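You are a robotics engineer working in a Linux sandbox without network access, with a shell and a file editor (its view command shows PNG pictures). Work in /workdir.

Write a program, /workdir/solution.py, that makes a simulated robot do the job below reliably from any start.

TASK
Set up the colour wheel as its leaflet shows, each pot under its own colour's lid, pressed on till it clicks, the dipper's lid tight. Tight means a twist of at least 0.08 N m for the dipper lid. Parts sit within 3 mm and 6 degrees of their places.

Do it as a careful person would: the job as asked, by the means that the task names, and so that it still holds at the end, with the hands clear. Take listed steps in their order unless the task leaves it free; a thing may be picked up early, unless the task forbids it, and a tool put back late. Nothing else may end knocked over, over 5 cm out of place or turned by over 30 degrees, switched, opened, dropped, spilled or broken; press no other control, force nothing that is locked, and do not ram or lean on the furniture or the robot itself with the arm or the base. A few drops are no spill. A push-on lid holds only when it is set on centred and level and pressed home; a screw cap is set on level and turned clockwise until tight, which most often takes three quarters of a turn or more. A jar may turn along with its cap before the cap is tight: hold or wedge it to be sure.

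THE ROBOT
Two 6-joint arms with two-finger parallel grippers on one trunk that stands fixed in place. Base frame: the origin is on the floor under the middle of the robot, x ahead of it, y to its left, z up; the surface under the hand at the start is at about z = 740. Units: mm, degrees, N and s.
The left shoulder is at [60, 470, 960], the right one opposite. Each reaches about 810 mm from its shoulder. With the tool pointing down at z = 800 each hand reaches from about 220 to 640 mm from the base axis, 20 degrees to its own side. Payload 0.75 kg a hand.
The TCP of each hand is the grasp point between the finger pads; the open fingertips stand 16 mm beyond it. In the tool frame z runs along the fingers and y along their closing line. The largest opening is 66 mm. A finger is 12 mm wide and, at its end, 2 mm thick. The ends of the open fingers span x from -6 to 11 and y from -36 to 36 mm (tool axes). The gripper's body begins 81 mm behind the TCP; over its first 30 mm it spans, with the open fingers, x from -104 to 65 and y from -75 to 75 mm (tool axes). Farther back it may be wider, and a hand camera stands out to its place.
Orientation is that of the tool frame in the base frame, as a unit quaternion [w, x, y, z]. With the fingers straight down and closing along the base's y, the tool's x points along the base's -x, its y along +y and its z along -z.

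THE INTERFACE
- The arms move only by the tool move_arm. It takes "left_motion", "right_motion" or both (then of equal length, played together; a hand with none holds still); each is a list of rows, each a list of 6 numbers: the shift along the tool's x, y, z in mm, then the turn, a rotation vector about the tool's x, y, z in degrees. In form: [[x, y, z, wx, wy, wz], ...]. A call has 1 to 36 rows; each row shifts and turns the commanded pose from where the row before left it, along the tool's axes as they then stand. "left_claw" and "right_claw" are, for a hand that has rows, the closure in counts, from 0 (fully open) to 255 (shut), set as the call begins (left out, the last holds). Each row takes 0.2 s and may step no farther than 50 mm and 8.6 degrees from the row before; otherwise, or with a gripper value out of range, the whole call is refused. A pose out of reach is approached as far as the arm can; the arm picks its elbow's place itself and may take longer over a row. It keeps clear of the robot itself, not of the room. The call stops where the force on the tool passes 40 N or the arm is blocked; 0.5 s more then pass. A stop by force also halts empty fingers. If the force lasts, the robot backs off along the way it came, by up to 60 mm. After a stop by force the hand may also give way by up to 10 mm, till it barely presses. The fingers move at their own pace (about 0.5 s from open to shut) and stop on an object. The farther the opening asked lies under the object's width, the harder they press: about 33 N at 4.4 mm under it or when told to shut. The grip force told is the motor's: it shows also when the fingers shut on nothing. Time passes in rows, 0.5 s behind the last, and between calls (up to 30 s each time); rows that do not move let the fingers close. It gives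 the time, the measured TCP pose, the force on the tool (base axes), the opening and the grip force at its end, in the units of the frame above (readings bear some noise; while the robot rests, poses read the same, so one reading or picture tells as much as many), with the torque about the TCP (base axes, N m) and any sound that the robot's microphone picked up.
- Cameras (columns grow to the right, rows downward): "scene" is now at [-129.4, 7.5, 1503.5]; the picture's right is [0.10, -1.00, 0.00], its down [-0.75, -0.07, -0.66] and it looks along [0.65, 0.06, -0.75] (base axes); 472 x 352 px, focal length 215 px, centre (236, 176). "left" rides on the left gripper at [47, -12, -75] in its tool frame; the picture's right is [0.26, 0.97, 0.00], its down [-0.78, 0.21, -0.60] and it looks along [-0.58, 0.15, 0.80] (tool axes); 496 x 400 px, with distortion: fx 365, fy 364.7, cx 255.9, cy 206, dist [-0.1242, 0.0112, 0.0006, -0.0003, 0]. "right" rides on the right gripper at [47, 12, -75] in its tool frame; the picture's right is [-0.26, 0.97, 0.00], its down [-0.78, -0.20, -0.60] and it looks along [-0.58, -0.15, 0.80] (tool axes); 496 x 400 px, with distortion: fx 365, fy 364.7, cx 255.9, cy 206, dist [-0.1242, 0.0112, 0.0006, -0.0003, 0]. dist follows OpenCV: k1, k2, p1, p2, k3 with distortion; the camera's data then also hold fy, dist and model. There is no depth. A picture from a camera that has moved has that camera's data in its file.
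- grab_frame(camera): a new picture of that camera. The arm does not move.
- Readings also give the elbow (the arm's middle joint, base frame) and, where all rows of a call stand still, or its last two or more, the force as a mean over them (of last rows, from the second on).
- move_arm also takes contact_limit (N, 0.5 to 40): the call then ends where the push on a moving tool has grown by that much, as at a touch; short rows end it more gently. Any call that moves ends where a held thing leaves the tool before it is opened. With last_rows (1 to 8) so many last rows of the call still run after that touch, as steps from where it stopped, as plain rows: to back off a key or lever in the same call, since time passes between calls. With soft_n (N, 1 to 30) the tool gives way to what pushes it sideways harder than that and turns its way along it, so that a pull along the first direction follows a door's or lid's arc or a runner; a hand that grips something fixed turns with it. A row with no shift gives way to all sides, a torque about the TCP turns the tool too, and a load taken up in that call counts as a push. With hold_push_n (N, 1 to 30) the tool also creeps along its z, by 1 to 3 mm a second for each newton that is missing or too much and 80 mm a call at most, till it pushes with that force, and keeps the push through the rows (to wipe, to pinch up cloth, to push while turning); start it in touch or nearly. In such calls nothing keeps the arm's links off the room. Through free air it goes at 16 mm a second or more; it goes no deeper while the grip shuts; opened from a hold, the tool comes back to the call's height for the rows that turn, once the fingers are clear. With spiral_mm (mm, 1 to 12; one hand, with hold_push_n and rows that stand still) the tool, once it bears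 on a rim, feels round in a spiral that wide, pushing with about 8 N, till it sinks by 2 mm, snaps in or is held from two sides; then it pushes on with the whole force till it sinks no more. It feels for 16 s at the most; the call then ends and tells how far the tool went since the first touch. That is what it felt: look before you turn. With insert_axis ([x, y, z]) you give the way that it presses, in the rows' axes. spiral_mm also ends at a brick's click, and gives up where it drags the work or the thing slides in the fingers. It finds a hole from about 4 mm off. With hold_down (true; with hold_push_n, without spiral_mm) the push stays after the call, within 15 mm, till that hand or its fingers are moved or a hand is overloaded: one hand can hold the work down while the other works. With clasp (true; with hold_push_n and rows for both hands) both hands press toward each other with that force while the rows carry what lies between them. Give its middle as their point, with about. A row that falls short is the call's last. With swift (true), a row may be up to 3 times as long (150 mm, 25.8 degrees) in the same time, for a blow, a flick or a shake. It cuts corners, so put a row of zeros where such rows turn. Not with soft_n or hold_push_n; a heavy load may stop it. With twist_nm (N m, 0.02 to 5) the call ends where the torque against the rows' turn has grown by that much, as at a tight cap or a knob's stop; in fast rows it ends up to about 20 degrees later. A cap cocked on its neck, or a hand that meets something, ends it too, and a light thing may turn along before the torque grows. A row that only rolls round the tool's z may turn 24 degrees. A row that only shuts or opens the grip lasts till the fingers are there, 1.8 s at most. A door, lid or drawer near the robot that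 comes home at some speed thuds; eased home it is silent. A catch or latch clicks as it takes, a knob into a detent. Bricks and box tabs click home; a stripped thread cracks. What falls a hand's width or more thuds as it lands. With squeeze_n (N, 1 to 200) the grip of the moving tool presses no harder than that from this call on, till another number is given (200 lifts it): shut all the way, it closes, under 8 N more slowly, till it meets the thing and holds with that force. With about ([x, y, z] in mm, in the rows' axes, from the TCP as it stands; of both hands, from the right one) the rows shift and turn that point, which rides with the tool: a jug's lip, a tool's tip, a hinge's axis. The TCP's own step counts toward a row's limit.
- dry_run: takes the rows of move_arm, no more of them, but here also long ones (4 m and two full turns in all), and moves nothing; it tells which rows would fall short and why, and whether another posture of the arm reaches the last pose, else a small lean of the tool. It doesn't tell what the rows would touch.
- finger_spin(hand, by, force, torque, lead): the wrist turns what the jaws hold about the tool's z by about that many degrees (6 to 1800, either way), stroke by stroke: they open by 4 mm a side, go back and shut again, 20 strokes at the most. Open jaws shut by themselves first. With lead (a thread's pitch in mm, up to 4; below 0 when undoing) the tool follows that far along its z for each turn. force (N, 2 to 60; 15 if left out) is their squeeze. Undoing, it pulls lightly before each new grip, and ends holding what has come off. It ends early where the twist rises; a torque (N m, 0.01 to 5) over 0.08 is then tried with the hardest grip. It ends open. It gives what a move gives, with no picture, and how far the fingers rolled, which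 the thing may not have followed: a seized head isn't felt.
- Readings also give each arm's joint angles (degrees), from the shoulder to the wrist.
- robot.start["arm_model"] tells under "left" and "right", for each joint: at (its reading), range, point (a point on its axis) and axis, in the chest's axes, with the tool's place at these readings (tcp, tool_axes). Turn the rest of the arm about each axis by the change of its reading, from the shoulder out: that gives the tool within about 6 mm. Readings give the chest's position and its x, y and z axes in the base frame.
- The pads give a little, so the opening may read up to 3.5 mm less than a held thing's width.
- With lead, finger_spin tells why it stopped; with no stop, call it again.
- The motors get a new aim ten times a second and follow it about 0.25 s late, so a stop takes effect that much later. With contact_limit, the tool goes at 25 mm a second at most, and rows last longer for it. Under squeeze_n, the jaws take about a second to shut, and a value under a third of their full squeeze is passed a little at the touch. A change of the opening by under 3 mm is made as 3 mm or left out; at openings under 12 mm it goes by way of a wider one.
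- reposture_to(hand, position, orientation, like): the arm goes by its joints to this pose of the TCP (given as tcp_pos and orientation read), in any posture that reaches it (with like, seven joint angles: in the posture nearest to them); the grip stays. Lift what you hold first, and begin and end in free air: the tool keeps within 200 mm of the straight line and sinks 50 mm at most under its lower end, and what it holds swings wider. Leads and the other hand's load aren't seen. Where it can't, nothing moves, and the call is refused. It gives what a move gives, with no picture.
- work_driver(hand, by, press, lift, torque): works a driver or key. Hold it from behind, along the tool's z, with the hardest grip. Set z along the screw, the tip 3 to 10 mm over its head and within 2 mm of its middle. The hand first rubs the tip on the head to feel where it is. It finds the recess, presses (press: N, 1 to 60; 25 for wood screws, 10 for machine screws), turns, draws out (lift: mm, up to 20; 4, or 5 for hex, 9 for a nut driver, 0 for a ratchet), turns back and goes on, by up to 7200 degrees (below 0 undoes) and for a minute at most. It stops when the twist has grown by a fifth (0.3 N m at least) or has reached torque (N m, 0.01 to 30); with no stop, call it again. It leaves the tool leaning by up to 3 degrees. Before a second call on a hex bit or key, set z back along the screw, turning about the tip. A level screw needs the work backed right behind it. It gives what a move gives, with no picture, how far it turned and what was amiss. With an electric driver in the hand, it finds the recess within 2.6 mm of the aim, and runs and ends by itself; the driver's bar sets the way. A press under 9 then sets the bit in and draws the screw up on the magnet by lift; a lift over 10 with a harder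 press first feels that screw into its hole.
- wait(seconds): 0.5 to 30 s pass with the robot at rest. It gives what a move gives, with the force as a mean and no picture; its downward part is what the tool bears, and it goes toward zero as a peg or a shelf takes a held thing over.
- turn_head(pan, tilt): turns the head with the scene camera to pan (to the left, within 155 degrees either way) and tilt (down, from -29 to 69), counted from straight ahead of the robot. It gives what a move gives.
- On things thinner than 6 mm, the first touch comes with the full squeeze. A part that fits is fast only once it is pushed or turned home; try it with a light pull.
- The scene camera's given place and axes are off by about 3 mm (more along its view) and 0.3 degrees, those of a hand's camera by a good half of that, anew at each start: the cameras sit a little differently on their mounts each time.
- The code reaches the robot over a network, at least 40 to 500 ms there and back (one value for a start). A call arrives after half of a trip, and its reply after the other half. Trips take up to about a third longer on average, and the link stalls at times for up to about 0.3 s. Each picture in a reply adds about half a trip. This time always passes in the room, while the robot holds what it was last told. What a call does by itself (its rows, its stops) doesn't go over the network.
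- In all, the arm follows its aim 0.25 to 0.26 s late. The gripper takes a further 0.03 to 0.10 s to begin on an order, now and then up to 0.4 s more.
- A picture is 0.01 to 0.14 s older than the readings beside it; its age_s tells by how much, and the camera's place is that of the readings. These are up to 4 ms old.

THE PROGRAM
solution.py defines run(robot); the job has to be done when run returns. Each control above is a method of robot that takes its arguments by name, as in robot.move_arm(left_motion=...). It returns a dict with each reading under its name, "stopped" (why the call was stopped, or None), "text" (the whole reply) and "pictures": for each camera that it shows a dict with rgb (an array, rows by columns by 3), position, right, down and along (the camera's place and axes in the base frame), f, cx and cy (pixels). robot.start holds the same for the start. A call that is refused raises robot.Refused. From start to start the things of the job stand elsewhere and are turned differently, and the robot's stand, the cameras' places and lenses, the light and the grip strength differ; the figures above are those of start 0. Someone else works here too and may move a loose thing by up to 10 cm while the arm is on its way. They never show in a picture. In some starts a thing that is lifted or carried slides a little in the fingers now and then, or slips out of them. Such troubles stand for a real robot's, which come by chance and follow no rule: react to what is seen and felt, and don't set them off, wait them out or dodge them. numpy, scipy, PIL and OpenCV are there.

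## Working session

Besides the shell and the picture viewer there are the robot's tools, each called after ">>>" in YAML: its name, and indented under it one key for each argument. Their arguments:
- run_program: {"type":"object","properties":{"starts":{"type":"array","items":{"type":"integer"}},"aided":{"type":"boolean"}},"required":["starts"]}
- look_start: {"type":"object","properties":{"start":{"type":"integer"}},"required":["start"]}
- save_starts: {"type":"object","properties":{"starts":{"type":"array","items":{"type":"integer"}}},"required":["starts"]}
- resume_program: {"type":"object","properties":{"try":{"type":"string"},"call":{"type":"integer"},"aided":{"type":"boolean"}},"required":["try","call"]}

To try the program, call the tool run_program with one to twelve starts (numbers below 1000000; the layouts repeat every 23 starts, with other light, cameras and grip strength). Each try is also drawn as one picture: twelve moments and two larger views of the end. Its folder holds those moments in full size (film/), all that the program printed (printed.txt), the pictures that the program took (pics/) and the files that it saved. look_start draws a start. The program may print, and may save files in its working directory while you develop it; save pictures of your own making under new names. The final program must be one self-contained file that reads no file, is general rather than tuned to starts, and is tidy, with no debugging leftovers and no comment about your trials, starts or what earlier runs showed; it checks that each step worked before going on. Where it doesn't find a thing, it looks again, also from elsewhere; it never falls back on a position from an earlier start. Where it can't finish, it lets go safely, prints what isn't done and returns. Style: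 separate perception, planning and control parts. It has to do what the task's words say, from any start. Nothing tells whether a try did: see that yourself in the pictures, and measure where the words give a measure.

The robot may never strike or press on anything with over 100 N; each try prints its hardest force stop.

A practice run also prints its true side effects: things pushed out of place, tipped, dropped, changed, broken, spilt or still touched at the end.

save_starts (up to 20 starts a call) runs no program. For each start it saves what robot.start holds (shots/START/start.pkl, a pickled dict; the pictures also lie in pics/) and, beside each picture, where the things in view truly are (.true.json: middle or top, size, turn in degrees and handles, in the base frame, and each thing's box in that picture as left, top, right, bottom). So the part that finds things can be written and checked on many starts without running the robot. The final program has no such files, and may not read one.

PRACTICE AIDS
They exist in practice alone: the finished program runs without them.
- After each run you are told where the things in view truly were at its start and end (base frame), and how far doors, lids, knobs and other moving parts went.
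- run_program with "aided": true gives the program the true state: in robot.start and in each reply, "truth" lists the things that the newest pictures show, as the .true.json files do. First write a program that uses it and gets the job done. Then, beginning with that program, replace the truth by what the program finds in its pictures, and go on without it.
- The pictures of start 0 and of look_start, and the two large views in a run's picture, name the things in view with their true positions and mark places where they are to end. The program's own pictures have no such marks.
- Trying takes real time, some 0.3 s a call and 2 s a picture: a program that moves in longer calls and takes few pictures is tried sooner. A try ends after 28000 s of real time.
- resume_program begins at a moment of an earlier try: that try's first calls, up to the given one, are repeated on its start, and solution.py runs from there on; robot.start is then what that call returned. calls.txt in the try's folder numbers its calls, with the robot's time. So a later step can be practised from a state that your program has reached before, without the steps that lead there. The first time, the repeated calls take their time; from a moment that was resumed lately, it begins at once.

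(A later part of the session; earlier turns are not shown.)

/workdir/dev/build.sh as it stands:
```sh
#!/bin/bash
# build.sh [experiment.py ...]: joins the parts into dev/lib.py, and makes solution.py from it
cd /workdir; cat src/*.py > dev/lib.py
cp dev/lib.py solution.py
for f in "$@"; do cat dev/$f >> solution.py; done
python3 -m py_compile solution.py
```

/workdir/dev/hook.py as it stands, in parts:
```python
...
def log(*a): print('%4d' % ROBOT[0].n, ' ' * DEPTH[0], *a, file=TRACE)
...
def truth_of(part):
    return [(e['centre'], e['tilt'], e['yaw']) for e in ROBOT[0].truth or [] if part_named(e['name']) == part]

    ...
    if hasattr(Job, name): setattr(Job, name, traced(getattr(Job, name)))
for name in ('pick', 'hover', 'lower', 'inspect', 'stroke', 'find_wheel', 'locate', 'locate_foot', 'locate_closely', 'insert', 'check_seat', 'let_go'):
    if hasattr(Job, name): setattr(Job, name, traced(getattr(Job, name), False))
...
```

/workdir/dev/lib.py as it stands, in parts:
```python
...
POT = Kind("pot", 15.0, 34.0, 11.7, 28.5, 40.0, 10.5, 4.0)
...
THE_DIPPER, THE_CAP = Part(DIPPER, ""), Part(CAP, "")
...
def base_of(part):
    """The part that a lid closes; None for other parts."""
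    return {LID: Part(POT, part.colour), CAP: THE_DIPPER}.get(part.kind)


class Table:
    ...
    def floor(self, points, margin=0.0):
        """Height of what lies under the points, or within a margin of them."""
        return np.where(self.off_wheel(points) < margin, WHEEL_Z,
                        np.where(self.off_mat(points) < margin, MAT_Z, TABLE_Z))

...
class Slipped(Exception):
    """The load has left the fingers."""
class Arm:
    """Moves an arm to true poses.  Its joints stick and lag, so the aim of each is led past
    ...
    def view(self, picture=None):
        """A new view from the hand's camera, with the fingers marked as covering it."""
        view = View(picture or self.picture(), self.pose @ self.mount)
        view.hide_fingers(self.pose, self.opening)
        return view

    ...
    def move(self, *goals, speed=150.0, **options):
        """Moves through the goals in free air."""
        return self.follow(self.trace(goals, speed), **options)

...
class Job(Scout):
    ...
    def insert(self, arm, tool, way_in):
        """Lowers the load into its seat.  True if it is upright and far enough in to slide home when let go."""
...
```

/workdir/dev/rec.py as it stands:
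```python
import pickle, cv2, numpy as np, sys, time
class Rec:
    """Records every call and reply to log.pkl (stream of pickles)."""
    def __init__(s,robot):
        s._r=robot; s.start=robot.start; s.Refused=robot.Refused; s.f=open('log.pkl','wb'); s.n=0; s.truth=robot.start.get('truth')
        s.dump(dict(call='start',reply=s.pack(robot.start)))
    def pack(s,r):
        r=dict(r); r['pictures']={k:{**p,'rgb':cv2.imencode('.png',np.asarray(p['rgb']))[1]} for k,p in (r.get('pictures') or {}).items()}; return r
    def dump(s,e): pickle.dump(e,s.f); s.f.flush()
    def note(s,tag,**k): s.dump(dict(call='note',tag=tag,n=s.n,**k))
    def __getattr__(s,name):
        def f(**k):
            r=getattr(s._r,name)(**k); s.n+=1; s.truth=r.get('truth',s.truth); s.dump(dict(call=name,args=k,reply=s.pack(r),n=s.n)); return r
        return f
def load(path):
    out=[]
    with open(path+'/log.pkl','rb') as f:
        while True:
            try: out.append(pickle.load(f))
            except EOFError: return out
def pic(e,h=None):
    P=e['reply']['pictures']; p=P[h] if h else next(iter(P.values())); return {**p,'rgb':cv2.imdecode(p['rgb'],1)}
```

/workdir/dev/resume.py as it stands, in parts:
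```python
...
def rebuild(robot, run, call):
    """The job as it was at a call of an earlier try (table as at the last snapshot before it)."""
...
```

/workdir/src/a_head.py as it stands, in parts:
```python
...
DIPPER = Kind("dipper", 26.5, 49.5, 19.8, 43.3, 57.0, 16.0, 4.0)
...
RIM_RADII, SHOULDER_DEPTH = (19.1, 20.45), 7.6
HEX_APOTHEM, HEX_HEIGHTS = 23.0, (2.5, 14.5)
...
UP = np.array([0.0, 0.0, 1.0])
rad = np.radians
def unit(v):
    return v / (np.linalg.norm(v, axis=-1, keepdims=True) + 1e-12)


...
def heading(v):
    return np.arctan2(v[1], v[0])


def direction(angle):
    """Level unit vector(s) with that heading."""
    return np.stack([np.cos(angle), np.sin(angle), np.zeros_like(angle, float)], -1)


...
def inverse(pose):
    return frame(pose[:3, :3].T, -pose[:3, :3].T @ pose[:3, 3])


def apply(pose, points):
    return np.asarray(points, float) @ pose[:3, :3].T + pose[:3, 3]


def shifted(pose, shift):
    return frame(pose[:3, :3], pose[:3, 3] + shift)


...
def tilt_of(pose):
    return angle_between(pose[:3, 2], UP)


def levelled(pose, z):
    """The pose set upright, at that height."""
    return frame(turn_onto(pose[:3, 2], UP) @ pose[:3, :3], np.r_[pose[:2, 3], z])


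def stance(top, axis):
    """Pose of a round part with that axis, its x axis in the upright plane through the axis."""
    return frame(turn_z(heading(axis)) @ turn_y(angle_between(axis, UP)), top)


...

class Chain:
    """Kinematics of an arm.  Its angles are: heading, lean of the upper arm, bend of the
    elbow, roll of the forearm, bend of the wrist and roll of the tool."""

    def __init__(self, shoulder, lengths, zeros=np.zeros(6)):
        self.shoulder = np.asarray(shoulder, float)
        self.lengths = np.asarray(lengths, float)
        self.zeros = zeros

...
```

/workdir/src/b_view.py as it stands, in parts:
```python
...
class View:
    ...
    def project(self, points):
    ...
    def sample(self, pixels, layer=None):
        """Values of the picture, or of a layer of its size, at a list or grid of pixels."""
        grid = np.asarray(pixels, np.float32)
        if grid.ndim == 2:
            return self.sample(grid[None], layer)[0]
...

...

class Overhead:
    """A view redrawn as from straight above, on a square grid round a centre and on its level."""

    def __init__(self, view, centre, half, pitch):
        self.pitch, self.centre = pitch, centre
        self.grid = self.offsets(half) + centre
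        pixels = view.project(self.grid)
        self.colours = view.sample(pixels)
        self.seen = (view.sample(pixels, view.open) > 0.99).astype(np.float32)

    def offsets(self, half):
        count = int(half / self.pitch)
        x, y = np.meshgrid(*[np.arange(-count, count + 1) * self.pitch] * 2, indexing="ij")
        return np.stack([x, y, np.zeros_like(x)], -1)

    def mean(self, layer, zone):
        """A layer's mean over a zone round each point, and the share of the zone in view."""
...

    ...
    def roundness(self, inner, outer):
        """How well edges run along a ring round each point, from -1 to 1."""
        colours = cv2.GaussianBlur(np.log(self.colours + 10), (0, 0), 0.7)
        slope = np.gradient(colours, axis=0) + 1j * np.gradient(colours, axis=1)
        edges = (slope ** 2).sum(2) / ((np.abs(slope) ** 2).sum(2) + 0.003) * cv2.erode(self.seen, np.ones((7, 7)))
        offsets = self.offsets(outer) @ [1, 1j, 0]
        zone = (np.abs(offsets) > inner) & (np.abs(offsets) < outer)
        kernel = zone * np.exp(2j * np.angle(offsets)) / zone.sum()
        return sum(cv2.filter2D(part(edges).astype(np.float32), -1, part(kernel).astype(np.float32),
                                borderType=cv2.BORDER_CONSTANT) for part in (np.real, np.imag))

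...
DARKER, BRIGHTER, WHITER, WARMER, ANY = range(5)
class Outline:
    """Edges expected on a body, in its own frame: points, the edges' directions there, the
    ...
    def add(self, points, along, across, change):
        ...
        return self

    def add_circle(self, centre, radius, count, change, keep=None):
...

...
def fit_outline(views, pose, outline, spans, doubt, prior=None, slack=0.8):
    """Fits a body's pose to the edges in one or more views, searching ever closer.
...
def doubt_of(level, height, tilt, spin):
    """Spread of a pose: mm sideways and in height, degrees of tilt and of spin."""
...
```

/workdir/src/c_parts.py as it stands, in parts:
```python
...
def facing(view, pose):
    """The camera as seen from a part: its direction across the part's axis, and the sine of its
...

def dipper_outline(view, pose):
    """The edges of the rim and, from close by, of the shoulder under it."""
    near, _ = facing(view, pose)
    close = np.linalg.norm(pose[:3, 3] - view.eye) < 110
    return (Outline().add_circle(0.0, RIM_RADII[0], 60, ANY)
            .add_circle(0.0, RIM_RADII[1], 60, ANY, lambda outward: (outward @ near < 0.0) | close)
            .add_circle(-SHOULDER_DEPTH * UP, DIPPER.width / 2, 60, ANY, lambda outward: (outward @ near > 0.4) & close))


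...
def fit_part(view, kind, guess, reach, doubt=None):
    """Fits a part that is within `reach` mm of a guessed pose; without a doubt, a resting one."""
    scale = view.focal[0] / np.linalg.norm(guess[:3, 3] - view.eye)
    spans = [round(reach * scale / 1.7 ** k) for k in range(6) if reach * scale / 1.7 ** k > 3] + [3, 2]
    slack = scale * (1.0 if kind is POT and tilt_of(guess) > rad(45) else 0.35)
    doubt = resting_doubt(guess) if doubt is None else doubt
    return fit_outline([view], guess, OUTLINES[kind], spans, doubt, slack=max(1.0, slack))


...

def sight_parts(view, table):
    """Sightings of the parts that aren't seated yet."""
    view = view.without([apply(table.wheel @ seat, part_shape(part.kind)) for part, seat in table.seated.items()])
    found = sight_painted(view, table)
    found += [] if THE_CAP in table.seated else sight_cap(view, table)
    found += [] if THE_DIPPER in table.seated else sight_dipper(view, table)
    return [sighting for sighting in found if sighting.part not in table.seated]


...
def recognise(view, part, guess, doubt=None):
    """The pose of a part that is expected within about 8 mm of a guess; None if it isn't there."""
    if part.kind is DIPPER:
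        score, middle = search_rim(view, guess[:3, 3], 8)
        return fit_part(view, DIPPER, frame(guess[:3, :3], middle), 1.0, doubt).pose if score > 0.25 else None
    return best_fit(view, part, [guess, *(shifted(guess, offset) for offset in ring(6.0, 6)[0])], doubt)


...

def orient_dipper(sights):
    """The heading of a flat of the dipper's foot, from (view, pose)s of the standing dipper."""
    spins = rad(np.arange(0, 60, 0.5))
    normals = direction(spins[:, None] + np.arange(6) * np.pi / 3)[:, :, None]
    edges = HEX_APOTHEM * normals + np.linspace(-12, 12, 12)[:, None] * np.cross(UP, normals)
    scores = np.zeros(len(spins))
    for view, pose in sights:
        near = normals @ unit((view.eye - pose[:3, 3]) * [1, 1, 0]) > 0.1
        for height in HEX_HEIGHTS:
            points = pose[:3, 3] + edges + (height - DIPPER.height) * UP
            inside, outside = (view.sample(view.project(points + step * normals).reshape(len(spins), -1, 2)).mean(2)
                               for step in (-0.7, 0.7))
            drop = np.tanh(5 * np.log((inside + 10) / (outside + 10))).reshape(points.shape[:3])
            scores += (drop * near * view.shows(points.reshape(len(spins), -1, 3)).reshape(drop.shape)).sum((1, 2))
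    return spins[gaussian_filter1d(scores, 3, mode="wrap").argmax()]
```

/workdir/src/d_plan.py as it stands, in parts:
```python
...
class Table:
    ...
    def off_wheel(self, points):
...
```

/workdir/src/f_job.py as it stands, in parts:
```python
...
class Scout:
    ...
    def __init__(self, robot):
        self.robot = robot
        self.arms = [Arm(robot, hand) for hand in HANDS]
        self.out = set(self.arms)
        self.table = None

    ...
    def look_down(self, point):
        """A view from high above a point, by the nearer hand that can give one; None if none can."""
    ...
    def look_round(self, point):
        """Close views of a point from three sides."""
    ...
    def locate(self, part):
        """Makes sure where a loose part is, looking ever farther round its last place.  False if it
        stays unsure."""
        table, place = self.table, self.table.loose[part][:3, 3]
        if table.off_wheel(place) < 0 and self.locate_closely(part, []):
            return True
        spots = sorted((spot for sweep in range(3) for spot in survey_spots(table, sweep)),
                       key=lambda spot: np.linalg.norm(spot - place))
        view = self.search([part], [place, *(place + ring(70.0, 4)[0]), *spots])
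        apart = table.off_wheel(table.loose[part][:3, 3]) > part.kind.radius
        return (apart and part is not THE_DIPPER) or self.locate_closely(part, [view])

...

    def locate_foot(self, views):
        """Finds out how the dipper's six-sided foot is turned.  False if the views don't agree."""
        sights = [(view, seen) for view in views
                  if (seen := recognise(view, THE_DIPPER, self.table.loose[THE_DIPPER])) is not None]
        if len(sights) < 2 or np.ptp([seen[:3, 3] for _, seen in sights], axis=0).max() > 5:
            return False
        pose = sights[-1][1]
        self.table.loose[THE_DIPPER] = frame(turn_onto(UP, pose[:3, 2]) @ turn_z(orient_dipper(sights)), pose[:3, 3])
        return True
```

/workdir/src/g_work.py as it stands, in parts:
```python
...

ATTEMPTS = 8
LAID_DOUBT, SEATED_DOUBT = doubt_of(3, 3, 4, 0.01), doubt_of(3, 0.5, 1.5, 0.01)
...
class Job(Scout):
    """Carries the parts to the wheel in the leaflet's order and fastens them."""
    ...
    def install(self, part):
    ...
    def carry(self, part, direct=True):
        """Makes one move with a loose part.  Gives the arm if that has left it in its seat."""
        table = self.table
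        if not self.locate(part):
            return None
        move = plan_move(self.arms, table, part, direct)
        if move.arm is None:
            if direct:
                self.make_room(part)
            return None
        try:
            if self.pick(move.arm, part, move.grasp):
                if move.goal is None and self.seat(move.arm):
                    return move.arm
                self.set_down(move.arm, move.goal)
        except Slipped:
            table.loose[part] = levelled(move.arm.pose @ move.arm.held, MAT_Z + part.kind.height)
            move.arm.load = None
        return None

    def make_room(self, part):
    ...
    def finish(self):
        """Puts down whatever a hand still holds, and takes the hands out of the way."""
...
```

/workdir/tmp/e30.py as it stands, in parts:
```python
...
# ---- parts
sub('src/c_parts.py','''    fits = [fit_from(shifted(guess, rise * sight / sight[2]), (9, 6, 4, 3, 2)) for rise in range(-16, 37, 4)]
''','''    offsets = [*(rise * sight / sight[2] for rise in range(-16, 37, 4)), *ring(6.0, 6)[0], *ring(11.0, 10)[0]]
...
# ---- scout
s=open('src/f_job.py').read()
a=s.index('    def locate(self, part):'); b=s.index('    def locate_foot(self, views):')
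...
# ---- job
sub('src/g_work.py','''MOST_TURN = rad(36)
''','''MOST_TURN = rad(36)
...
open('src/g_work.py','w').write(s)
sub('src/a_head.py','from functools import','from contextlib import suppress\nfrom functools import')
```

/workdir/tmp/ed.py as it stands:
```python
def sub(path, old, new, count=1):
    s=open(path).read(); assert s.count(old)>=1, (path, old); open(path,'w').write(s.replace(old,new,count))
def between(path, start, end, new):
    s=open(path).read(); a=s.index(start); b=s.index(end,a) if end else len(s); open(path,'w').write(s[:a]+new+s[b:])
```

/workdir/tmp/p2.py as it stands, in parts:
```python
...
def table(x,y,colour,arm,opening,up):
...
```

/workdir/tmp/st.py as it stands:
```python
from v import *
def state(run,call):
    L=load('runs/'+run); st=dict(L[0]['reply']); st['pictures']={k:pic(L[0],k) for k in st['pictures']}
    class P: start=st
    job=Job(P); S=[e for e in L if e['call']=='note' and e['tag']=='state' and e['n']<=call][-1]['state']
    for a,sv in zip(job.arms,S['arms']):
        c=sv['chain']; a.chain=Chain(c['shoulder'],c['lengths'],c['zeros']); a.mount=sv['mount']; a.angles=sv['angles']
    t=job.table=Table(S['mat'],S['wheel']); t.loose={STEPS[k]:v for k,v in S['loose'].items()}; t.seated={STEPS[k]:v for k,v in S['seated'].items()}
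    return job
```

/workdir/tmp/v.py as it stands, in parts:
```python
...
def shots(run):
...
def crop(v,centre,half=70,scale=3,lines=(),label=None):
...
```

```bash
cd /workdir && python3 - <<'E'
import sys; sys.path.insert(0,'tmp')
from ed import *
sub('src/b_view.py','''        colours = cv2.GaussianBlur(np.log(self.colours + 10), (0, 0), 0.7)
        slope = np.gradient(colours, axis=0) + 1j * np.gradient(colours, axis=1)
        edges = (slope ** 2).sum(2) / ((np.abs(slope) ** 2).sum(2) + 0.003) * cv2.erode(self.seen, np.ones((7, 7)))
''','''        edges = edge_field(self.colours, self.seen)
''')
sub('src/b_view.py','''class Overhead:
''','''def edge_field(colours, seen):
    """For each point of a picture a complex number, of size 1 on a clear edge, whose angle is twice
    that of the way across the edge, counted from down the picture to its right."""
    colours = cv2.GaussianBlur(np.log(colours + 10), (0, 0), 0.7)
    slope = np.gradient(colours, axis=0) + 1j * np.gradient(colours, axis=1)
    return (slope ** 2).sum(2) / ((np.abs(slope) ** 2).sum(2) + 0.003) * cv2.erode(seen, np.ones((7, 7)))


class Overhead:
''')
sub('src/c_parts.py','''def dipper_outline(view, pose):
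    """The edges of the rim and, from close by, of the shoulder under it."""
''','''def lying_dipper_outline(view, pose):
    """The rim, the sides of the body, and the edges of those flats of the foot that face the camera."""
    near, rise = facing(view, pose)
    outline = Outline().add_circle(0.0, RIM_RADII[1], 40, ANY, lambda outward: (outward @ near > 0) | (rise > 0.1))
    for out in (np.cross(UP, near), np.cross(near, UP)):
        outline.add(DIPPER.width / 2 * out + 2 * near - np.linspace(9, 32, 8)[:, None] * UP, UP, out, ANY)
    for normal in direction(np.arange(6) * np.pi / 3):
        along, foot = np.cross(UP, normal), HEX_APOTHEM * normal - DIPPER.height * UP
        if normal @ unit(apply(inverse(pose), view.eye) - foot) > 0.1:
            for height in HEX_HEIGHTS:
                outline.add(foot + height * UP + np.linspace(-11, 11, 8)[:, None] * along, along, UP, ANY)
            for end in HEX_APOTHEM * np.tan(np.pi / 6) * np.array([along, -along]):
                outline.add(foot + end + np.linspace(4, 13, 4)[:, None] * UP, UP, end, ANY)
    return outline


def dipper_outline(view, pose):
    """The edges of the rim and, from close by, of the shoulder under it."""
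    if lies(pose):
        return lying_dipper_outline(view, pose)
''')
sub('src/a_head.py','''def levelled(pose, z):''','''def lies(pose):
    return tilt_of(pose) > rad(60)


def levelled(pose, z):''')
sub('src/c_parts.py','''def sight_parts(view, table):''','''def search_lying_dipper(view, table, centre):
    """The likeliest poses of a dipper that lies near a centre: edges run along its outline there."""
    edges = edge_field(view.image, view.open)
    edges = cv2.GaussianBlur(np.dstack([edges.real, edges.imag]), (0, 0), 1.5)
    found, offsets = [], square_grid(20, 2.0).reshape(-1, 3)
    for middle in centre + square_grid(120, 40.0).reshape(-1, 3):
        middle[2] = table.floor(middle) + HEX_APOTHEM
        shifts = view.project(middle + offsets) - view.project(middle)
        for axis in direction(rad(np.arange(0, 360, 10))):
            pose = stance(middle + DIPPER.height / 2 * axis, axis)
            outline = lying_dipper_outline(view, pose)
            pixels, ahead = (view.project(apply(pose, outline.points + step * outline.along)) for step in (0.0, 0.1))
            across = (unit(ahead - pixels) @ [1, -1j]) ** 2
            scores = ((view.sample(pixels + shifts[:, None], edges) @ [1, -1j]) * across).real.mean(1)
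            found.append((scores.max(), shifted(pose, offsets[scores.argmax()])))
    return [pose for _, pose in sorted(found, key=lambda one: -one[0])[:8]]


def sight_parts(view, table):''')
sub('src/b_view.py','''        count = int(half / self.pitch)
        x, y = np.meshgrid(*[np.arange(-count, count + 1) * self.pitch] * 2, indexing="ij")
        return np.stack([x, y, np.zeros_like(x)], -1)
''','''        return square_grid(half, self.pitch)
''')
sub('src/a_head.py','''class Chain:''','''def square_grid(half, pitch):
    """Level points, a pitch apart, up to `half` either way from the origin."""
    count = int(half / pitch)
    x, y = np.meshgrid(*[np.arange(-count, count + 1) * pitch] * 2, indexing="ij")
    return np.stack([x, y, np.zeros_like(x)], -1)


class Chain:''')
E
grep -n "rad(60)" src/*.py | cut -c1-160
dev/build.sh hook.py; cat > tmp/q3.py <<'E'
from st import *
import time
job=state('029_start19',100); t=job.table
S=shots('runs/029_start19')
def test(a,ns,centre):
    V=[v for v in S if v.n==a]; W=[v for v in S if v.n in ns]
    t0=time.time(); G=search_lying_dipper(V[0],t,np.array(centre)); print('t',time.time()-t0)
    F=[fit_outline(W,g,lying_dipper_outline,(9,6,4,3,2),doubt_of(5,1,1.5,15),slack=1.2) for g in G]
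    for g,f in zip(G,F): print(g[:3,3],np.degrees(heading(g[:3,2])).round(),'->',apply(f.pose,-24.75*UP),np.degrees(heading(f.pose[:3,2])).round(),f.matched,f.in_view,'%.2f'%f.share)
    f=max(F,key=lambda f:f.matched)
    return np.hstack([crop(v,apply(f.pose,-24.75*UP),85,2,[apply(f.pose,lying_dipper_outline(v,f.pose).points)]) for v in V+W])
a=test(100,(102,104,106),[573.,144,775]); b=test(84,(86,88,90),[623.,287,775])
cv2.imwrite('tmp/a.png',np.vstack([a,b]))
E
python3 tmp/q3.py
```

```text
src/a_head.py:183:    return tilt_of(pose) > rad(60)
src/c_parts.py:90:    if tilt_of(pose) > rad(60):
src/d_plan.py:271:    if tilt_of(table.loose[part]) > rad(60) and min(c.min() for c in taking.values()) > 8.0:
src/d_plan.py:319:    spins = SPINS[::len(SPINS) // (2 if tilt_of(goal) > rad(60) else 6 if part.kind is DIPPER else len(SPINS))]
t 2.7796876430511475
[627.96 223.91 775.  ] 40.0 -> [608.6  209.01 774.64] 38.0 168 276 0.61
[622.91 228.96 775.  ] 50.0 -> [607.7  209.93 774.92] 43.0 131 276 0.47
[590.04 192.09 775.  ] -140.0 -> [609.28 208.03 774.67] -141.0 102 316 0.32
[602.04 227.91 775.  ] 140.0 -> [620.7  212.04 774.61] 139.0 96 316 0.30
[630.43 216.38 775.  ] 30.0 -> [608.37 207.78 775.13] 36.0 156 276 0.57
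[564.04 170.09 775.  ] -140.0 -> [582.55 187.96 775.12] -140.0 130 296 0.44
[630.43 216.38 775.  ] 30.0 -> [608.37 207.78 775.13] 36.0 156 276 0.57
[601.46 -19.26 792.  ] -70.0 -> [593.   4. 792.] -70.0 0 0 0.00
t 2.899719476699829
[633.3  268.63 775.  ] -80.0 -> [628.95 292.62 775.03] -82.0 82 272 0.30
[614.62 261.57 775.  ] -120.0 -> [627.59 283.29 775.11] -119.0 98 292 0.34
[609.09 311.96 775.  ] 130.0 -> [624.63 292.52 774.83] 130.0 89 316 0.28
[611.09 262.04 775.  ] -130.0 -> [627.12 281.73 774.4 ] -129.0 96 316 0.30
[599.57 270.62 775.  ] -150.0 -> [621.59 283.73 775.2 ] -149.0 111 340 0.33
[614.62 314.43 775.  ] 120.0 -> [627.15 292.61 774.86] 118.0 79 296 0.27
[606.04 267.09 775.  ] -140.0 -> [625.37 282.45 775.05] -139.0 104 316 0.33
[707.37 353.3  775.  ] 10.0 -> [682.3  348.18 774.96] 9.0 26 166 0.16
```

View /workdir/tmp/a.png

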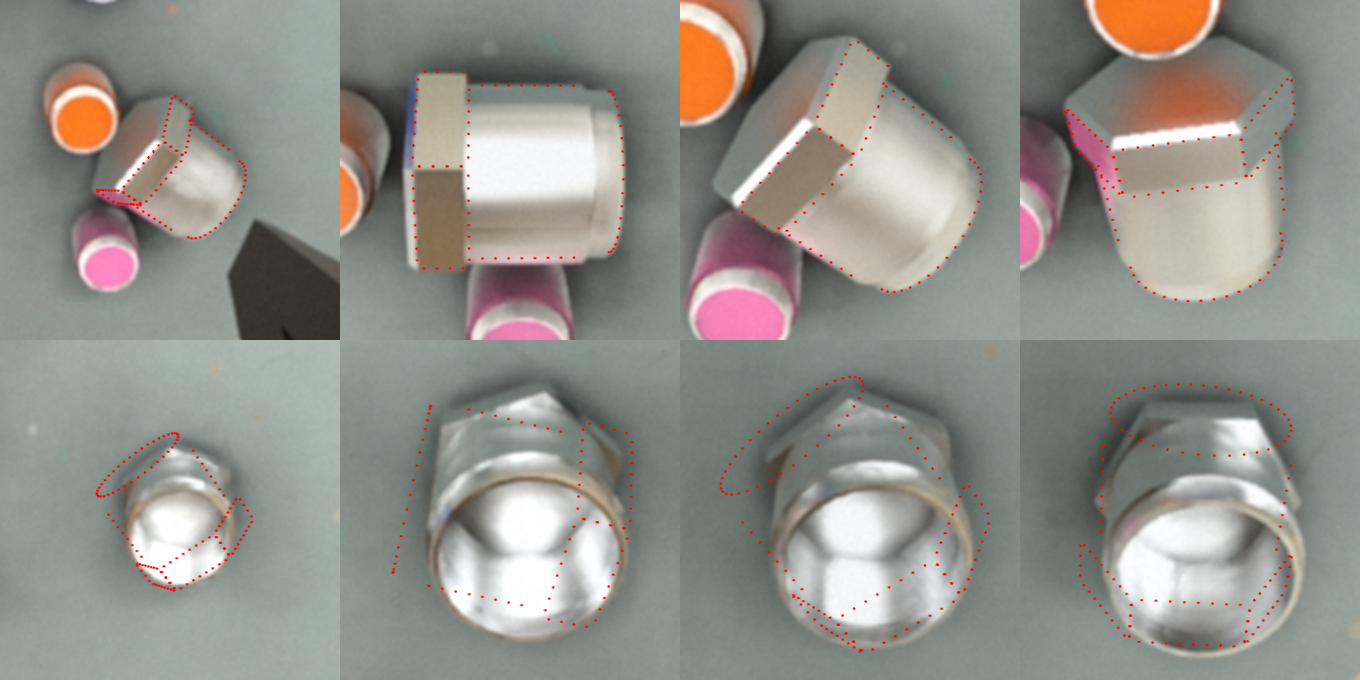

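```bash
cd /workdir && python3 - <<'E'
import sys; sys.path.insert(0,'tmp')
from ed import *
sub('src/c_parts.py','    if tilt_of(pose) > rad(60):','    if lies(pose):')
sub('src/d_plan.py','tilt_of(table.loose[part]) > rad(60)','lies(table.loose[part])')
sub('src/d_plan.py','tilt_of(goal) > rad(60)','lies(goal)')
sub('src/c_parts.py','''    slack = scale * (1.0 if kind is POT and tilt_of(guess) > rad(45) else 0.35)''','''    slack = scale * (1.0 if kind.height > kind.radius and tilt_of(guess) > rad(45) else 0.35)''')
sub('src/c_parts.py','''    if part.kind is DIPPER:
        score, middle''','''    if part.kind is DIPPER and not lies(guess):
        score, middle''')
sub('src/c_parts.py','''def orient_dipper(sights):''','''def fit_lying_dipper(views, guesses):
    """The pose of a lying dipper on which several close views agree; None if there is none near the guesses."""
    fit = max((fit_outline(views, guess, lying_dipper_outline, (9, 6, 4, 3, 2), doubt_of(5, 1, 1.5, 15), slack=1.2)
               for guess in guesses), key=lambda fit: fit.matched)
    return fit.pose if fit.matched > 80 and fit.share > 0.47 else None


def orient_dipper(sights):''')
sub('src/f_job.py','''        table, place = self.table, self.table.loose[part][:3, 3]
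        if table.off_wheel(place) < 0 and''','''        table, place = self.table, self.table.loose[part][:3, 3]
        if part is THE_DIPPER and part in self.dropped and self.locate_lying_dipper():
            return True
        if table.off_wheel(place) < 0 and''')
sub('src/f_job.py','''    def locate_foot(self, views):''','''    def locate_lying_dipper(self):
        """Looks for the dipper on its side round its last place.  If it isn't there, it is taken to stand."""
        table, last = self.table, self.table.loose[THE_DIPPER]
        view = self.look_down(last[:3, 3])
        guesses = search_lying_dipper(view, table, last[:3, 3]) if view else []
        while guesses:
            middle = apply(guesses[0], -DIPPER.height / 2 * UP)
            if (views := self.look_round(middle)) and (pose := fit_lying_dipper(views, guesses)) is not None:
                table.loose[THE_DIPPER] = pose
                return True
            guesses = [guess for guess in guesses if np.linalg.norm(guess[:3, 3] - middle) > 60]
        table.loose[THE_DIPPER] = levelled(last, table.floor(last[:3, 3]) + DIPPER.height)
        return False

    def locate_foot(self, views):''')
sub('src/f_job.py','''        self.out = set(self.arms)
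        self.table = None''','''        self.out = set(self.arms)  # the arms that aren't parked
        self.dropped = set()  # the parts that have slipped out of a hand
        self.table = None''')
sub('src/g_work.py','''            move.arm.load = None
        return None''','''            move.arm.load = None
            self.dropped.add(part)
        return None''')
sub('dev/hook.py',"'locate_closely', ","'locate_closely', 'locate_lying_dipper', ")
E
cat > dev/x_d1.py <<'E'

def _run(robot):
    job = rebuild(robot, '029_start19', 98)
    job.dropped.add(THE_DIPPER)
    try: job.install(THE_DIPPER)
    except Stuck as e: print(e)
    job.finish()
E
dev/build.sh hook.py resume.py x_d1.py
```

```text
(no output)
```

>>> resume_program:
  try: "029_start19"
  call: 98
  aided: true

```text
start 19: the program ran to its end; ended at 370 s after 145 calls; force stops 0; side effects: none; picture: runs/031_start19/film.png
truly, at the start (base frame, mm): colour wheel disc middle [518.0, -24.0, 760.0], turned -91.0 degrees; yellow paint pot middle [480.0, 344.0, 769.0], turned -98.0 degrees; orange paint pot middle [564.0, 180.0, 769.0], turned 20.0 degrees; red paint pot middle [485.0, 144.0, 769.0], turned 170.0 degrees; pink paint pot middle [635.0, 173.0, 769.0], turned -127.0 degrees; purple paint pot middle [422.0, 118.0, 769.0], turned -71.0 degrees; blue paint pot middle [508.0, 203.0, 769.0], turned 79.0 degrees; teal paint pot middle [360.0, 223.0, 757.0], turned 109.0 degrees; green paint pot middle [369.0, 151.0, 757.0], turned 15.0 degrees; water dipper middle [617.0, 288.0, 777.0], turned -25.0 degrees; yellow pot lid middle [453.0, -341.0, 757.0], turned -91.0 degrees; orange pot lid middle [461.0, -403.0, 757.0], turned 159.0 degrees; red pot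 lid middle [660.0, -160.0, 757.0], turned 114.0 degrees; pink pot lid middle [326.0, -196.0, 745.0], turned 168.0 degrees; purple pot lid middle [652.0, -238.0, 757.0], turned 38.0 degrees; blue pot lid middle [435.0, -175.0, 757.0], turned 77.0 degrees
truly, at the end (base frame, mm): colour wheel disc middle [518.0, -24.0, 760.0], turned -91.0 degrees; yellow paint pot middle [480.0, 344.0, 769.0], turned -98.0 degrees; orange paint pot middle [564.0, 180.0, 769.0], turned 20.0 degrees; red paint pot middle [485.0, 144.0, 769.0], turned 170.0 degrees; pink paint pot middle [308.0, 22.0, 757.0], turned -157.0 degrees; purple paint pot middle [422.0, 118.0, 769.0], turned -71.0 degrees; blue paint pot middle [508.0, 203.0, 769.0], turned 79.0 degrees; teal paint pot middle [360.0, 223.0, 757.0], turned 109.0 degrees; green paint pot middle [369.0, 151.0, 757.0], turned 15.0 degrees; water dipper middle [518.0, -24.0, 782.0], turned 149.0 degrees; yellow pot lid middle [453.0, -341.0, 757.0], turned -91.0 degrees; orange pot lid middle [461.0, -403.0, 757.0], turned 159.0 degrees; red pot lid middle [660.0, -160.0, 757.0], turned 114.0 degrees; pink pot lid middle [326.0, -196.0, 745.0], turned 168.0 degrees; purple pot lid middle [652.0, -238.0, 757.0], turned 38.0 degrees; blue pot lid middle [435.0, -175.0, 757.0], turned 77.0 degrees
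calls 145 cpu 21
```

```bash
cd /workdir && cut -c1-200 runs/031_start19/trace.txt | head -70
```

```text
   0  !! left stopped in row 6 (left hand): the held thing left the tool; the commanded pose is now the measured one None [566.8 142.3 870.3] [1.4, -0.2, 0.7] [0.0, -0.03, 0.0] 0.0
   0  > install dipper
   0   > carry dipper
   8    < locate_lying_dipper  = True
   8    < locate dipper = True
   8    plan dipper [628.1 222.6 775.4]<90.7@36 Move(inf None lean None goal None)
   8    > make_room dipper
   8     plan dipper [628.1 222.6 775.4]<90.7@36 Move(8.9 L lean 105 goal [360.5  18.2 766.5]<90.0@-150)
   8     plan pink pot [642.1 171.8 786. ]<0.0@65 Move(5.5 L lean 22 goal [310.5  19.  774. ]<0.0@0)
   8     > carry pink pot
  10      < recognise pink pot [642.1 171.8 786. ]<0.0@65 = [642.1 171.6 785.9]<0.0@-8 ([635.0, 173.0, 769.0], 0, -127.0)
  10      < locate pink pot = True
  10      plan pink pot [642.1 171.6 785.9]<0.0@-8 Move(5.5 L lean 22 goal [310.5  19.  774. ]<0.0@0)
  13      < recognise pink pot [642.1 171.6 785.9]<0.0@-8 = [641.1 171.6 786. ]<0.0@-23 ([635.0, 173.0, 769.0], 0, -127.0)
  14      < settle L [640.8 171.8 788.8]<158.0@-40 [ 3.2  0.  16.5] = [-0.6  0.1 -0. ]
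  15      < pick L pink pot [-0.2  0.2  2.8]<158.0@-40 = True
  15      > set_down L [310.5  19.  774. ]<0.0@0
  19       < recognise pink pot [314.7  19.  818.9]<0.7@-165 = [314.8  19.1 819.6]<1.2@150 ([309.0, 21.0, 803.0], 1, -157.0)
  19       < hover L [310.8  18.4 777.3]<158.0@-70 = 
  22       < settle L [310.7  18.3 783. ]<158.9@-71 [13.6  0.2 33.3] = [-1.4 -0.  -0.4]
  23       < lower L [310.7  18.3 776.5]<158.9@-71 = 0.24
  26       < let_go L pot = None
  26      < set_down = None
  26     < carry = None
  26    < make_room = None
  26   < carry = None
  26   > carry dipper
  35    < locate_lying_dipper  = True
  35    < locate dipper = True
  35    plan dipper [627.8 223.6 775.1]<90.2@37 Move(9.4 L lean 105 goal [575.6 334.8 778.5]<90.0@-120)
  38    < recognise dipper [627.8 223.6 775.1]<90.2@37 = [627.6 223.5 775.1]<90.2@37 ([602.0, 210.0, 775.0], 91, -53.0)
  39    < settle L [617.8 216.  789. ]<165.2@38 [ 3.2  0.  16.5] = [-0.2  0.6  0.5]
  40    < pick L dipper [-13.9  -0.  -12.4]<75.0@0 = True
  40    > set_down L [575.6 334.8 778.5]<90.0@-120
  44     < recognise dipper [574.4 329.5 823.1]<90.1@-120 = None ([581.0, 350.0, 822.0], 90, 149.0)
  44     < hover L [581.3 344.5 792.5]<164.8@-121 = 
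  45     < settle L [581.3 344.5 799. ]<164.8@-121 [40.5 -0.   3. ] = [-0.6 -0.3 -0.8]
  46     < lower L [581.3 344.5 792.5]<164.8@-121 = -0.46
  49     < let_go L dipper = None
  49    < set_down = None
  49   < carry = None
  49   > carry dipper
  58    < locate_lying_dipper  = True
  58    < locate dipper = True
  58    plan dipper [576.2 331.1 775. ]<91.4@-120 Move(15.1 L lean -38 goal [359.3 -61.8 789.5]<0.0@0)
  61    < recognise dipper [576.2 331.1 775. ]<91.4@-120 = [576.1 330.5 774.8]<91.2@-120 ([583.0, 353.0, 775.0], 91, 148.0)
  63    < settle L [579.3 336.1 783.2]<126.8@60 [ 3.2  0.  16.5] = [ 0.3 -0.4 -0.3]
  64    < pick L dipper [-8.3  0.  -6.6]<142.0@-0 = True
  64    > set_down L [359.3 -61.8 789.5]<0.0@0
  68     < recognise dipper [380.6 -27.3 832.4]<0.8@-123 = [380.7 -27.1 833.7]<0.9@-120 ([374.0, -26.0, 808.0], 1, 180.0)
  68     < hover L [363.6 -54.4 784. ]<142.4@-121 = 
  69     < settle L [363.4 -54.6 789.1]<142.3@-121 [-19.2  -0.3  38.4] = [-1.  -0.4 -0.1]
  70     < lower L [363.4 -54.6 782.6]<142.3@-121 = 1.59
  73     < let_go L dipper = None
  73    < set_down = None
  73   < carry = None
  73   > carry dipper
 109    < locate_lying_dipper  = False
 111    < recognise dipper [361.7 -60.9 789.5]<0.0@0 = [362.5 -59.7 789.5]<0.0@51 ([356.0, -59.0, 765.0], 0, 180.0)
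 117    < recognise dipper [362.5 -59.7 789.5]<0.0@51 = [362.6 -59.9 789.3]<0.0@-17 ([356.0, -59.0, 765.0], 0, 180.0)
 117    < recognise dipper [362.5 -59.7 789.5]<0.0@51 = [362.3 -59.7 789.4]<0.0@-50 ([356.0, -59.0, 765.0], 0, 180.0)
 117    < recognise dipper [362.5 -59.7 789.5]<0.0@51 = [362.2 -60.  789.2]<0.1@60 ([356.0, -59.0, 765.0], 0, 180.0)
 117    < orient_dipper  = 1.03
 117    < locate_foot  = True
 117    < locate_closely dipper = True
 117    < locate dipper = True
 117    plan dipper [362.2 -60.  789.2]<0.1@60 Move(0.6 R lean 22 goal None)
 120    < recognise dipper [362.2 -60.  789.2]<0.1@60 = [362.7 -59.8 789. ]<0.1@51 ([356.0, -59.0, 765.0], 0, 180.0)
 121    < settle R [362.6 -60.1 786.3]<158.1@69 [ 3.2  0.  16.5] = [0.1 0.4 0.1]
 122    < pick R dipper [-0.3 -0.1 -2.7]<158.0@10 = True
```

```bash
cd /workdir && sed -i 's/^ATTEMPTS = 8/ATTEMPTS = 12/' src/g_work.py && cat > dev/x_drop.py <<'E'

import random
DROP = [None]
_send = Arm.send
def _dropping_send(self, commands, rest=0, opening=None, **options):
    if self.load and DROP[0] is not None and len(commands) > 5 and np.linalg.norm((commands[-1] - commands[0])[:2, 3]) > 80:
        k = int(DROP[0] * (len(commands) - 3)); DROP[0] = None
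        if k: _send(self, commands[:k])
        load, self.load = self.load, None
        _send(self, commands[k:k + 3], opening=load.kind.opening + 6)
        log('note DROP', str(load), self.pose[:3, 3], *truth_of(load))
        self.load = load
        raise Slipped()
    return _send(self, commands, rest, opening, **options)
Arm.send = _dropping_send
_install = Job.install
def _trying_install(self, part):
    DROP[0] = random.random() if random.random() < 0.55 else None
    if base_of(part) and base_of(part) not in self.done: return
    try: _install(self, part)
    except Stuck as e:
        print('stuck', part, e); log('note STUCK', e, *truth_of(part))
        if part is THE_DIPPER: raise
Job.install = _trying_install
E
dev/build.sh hook.py x_drop.py
```

```text
(no output)
```

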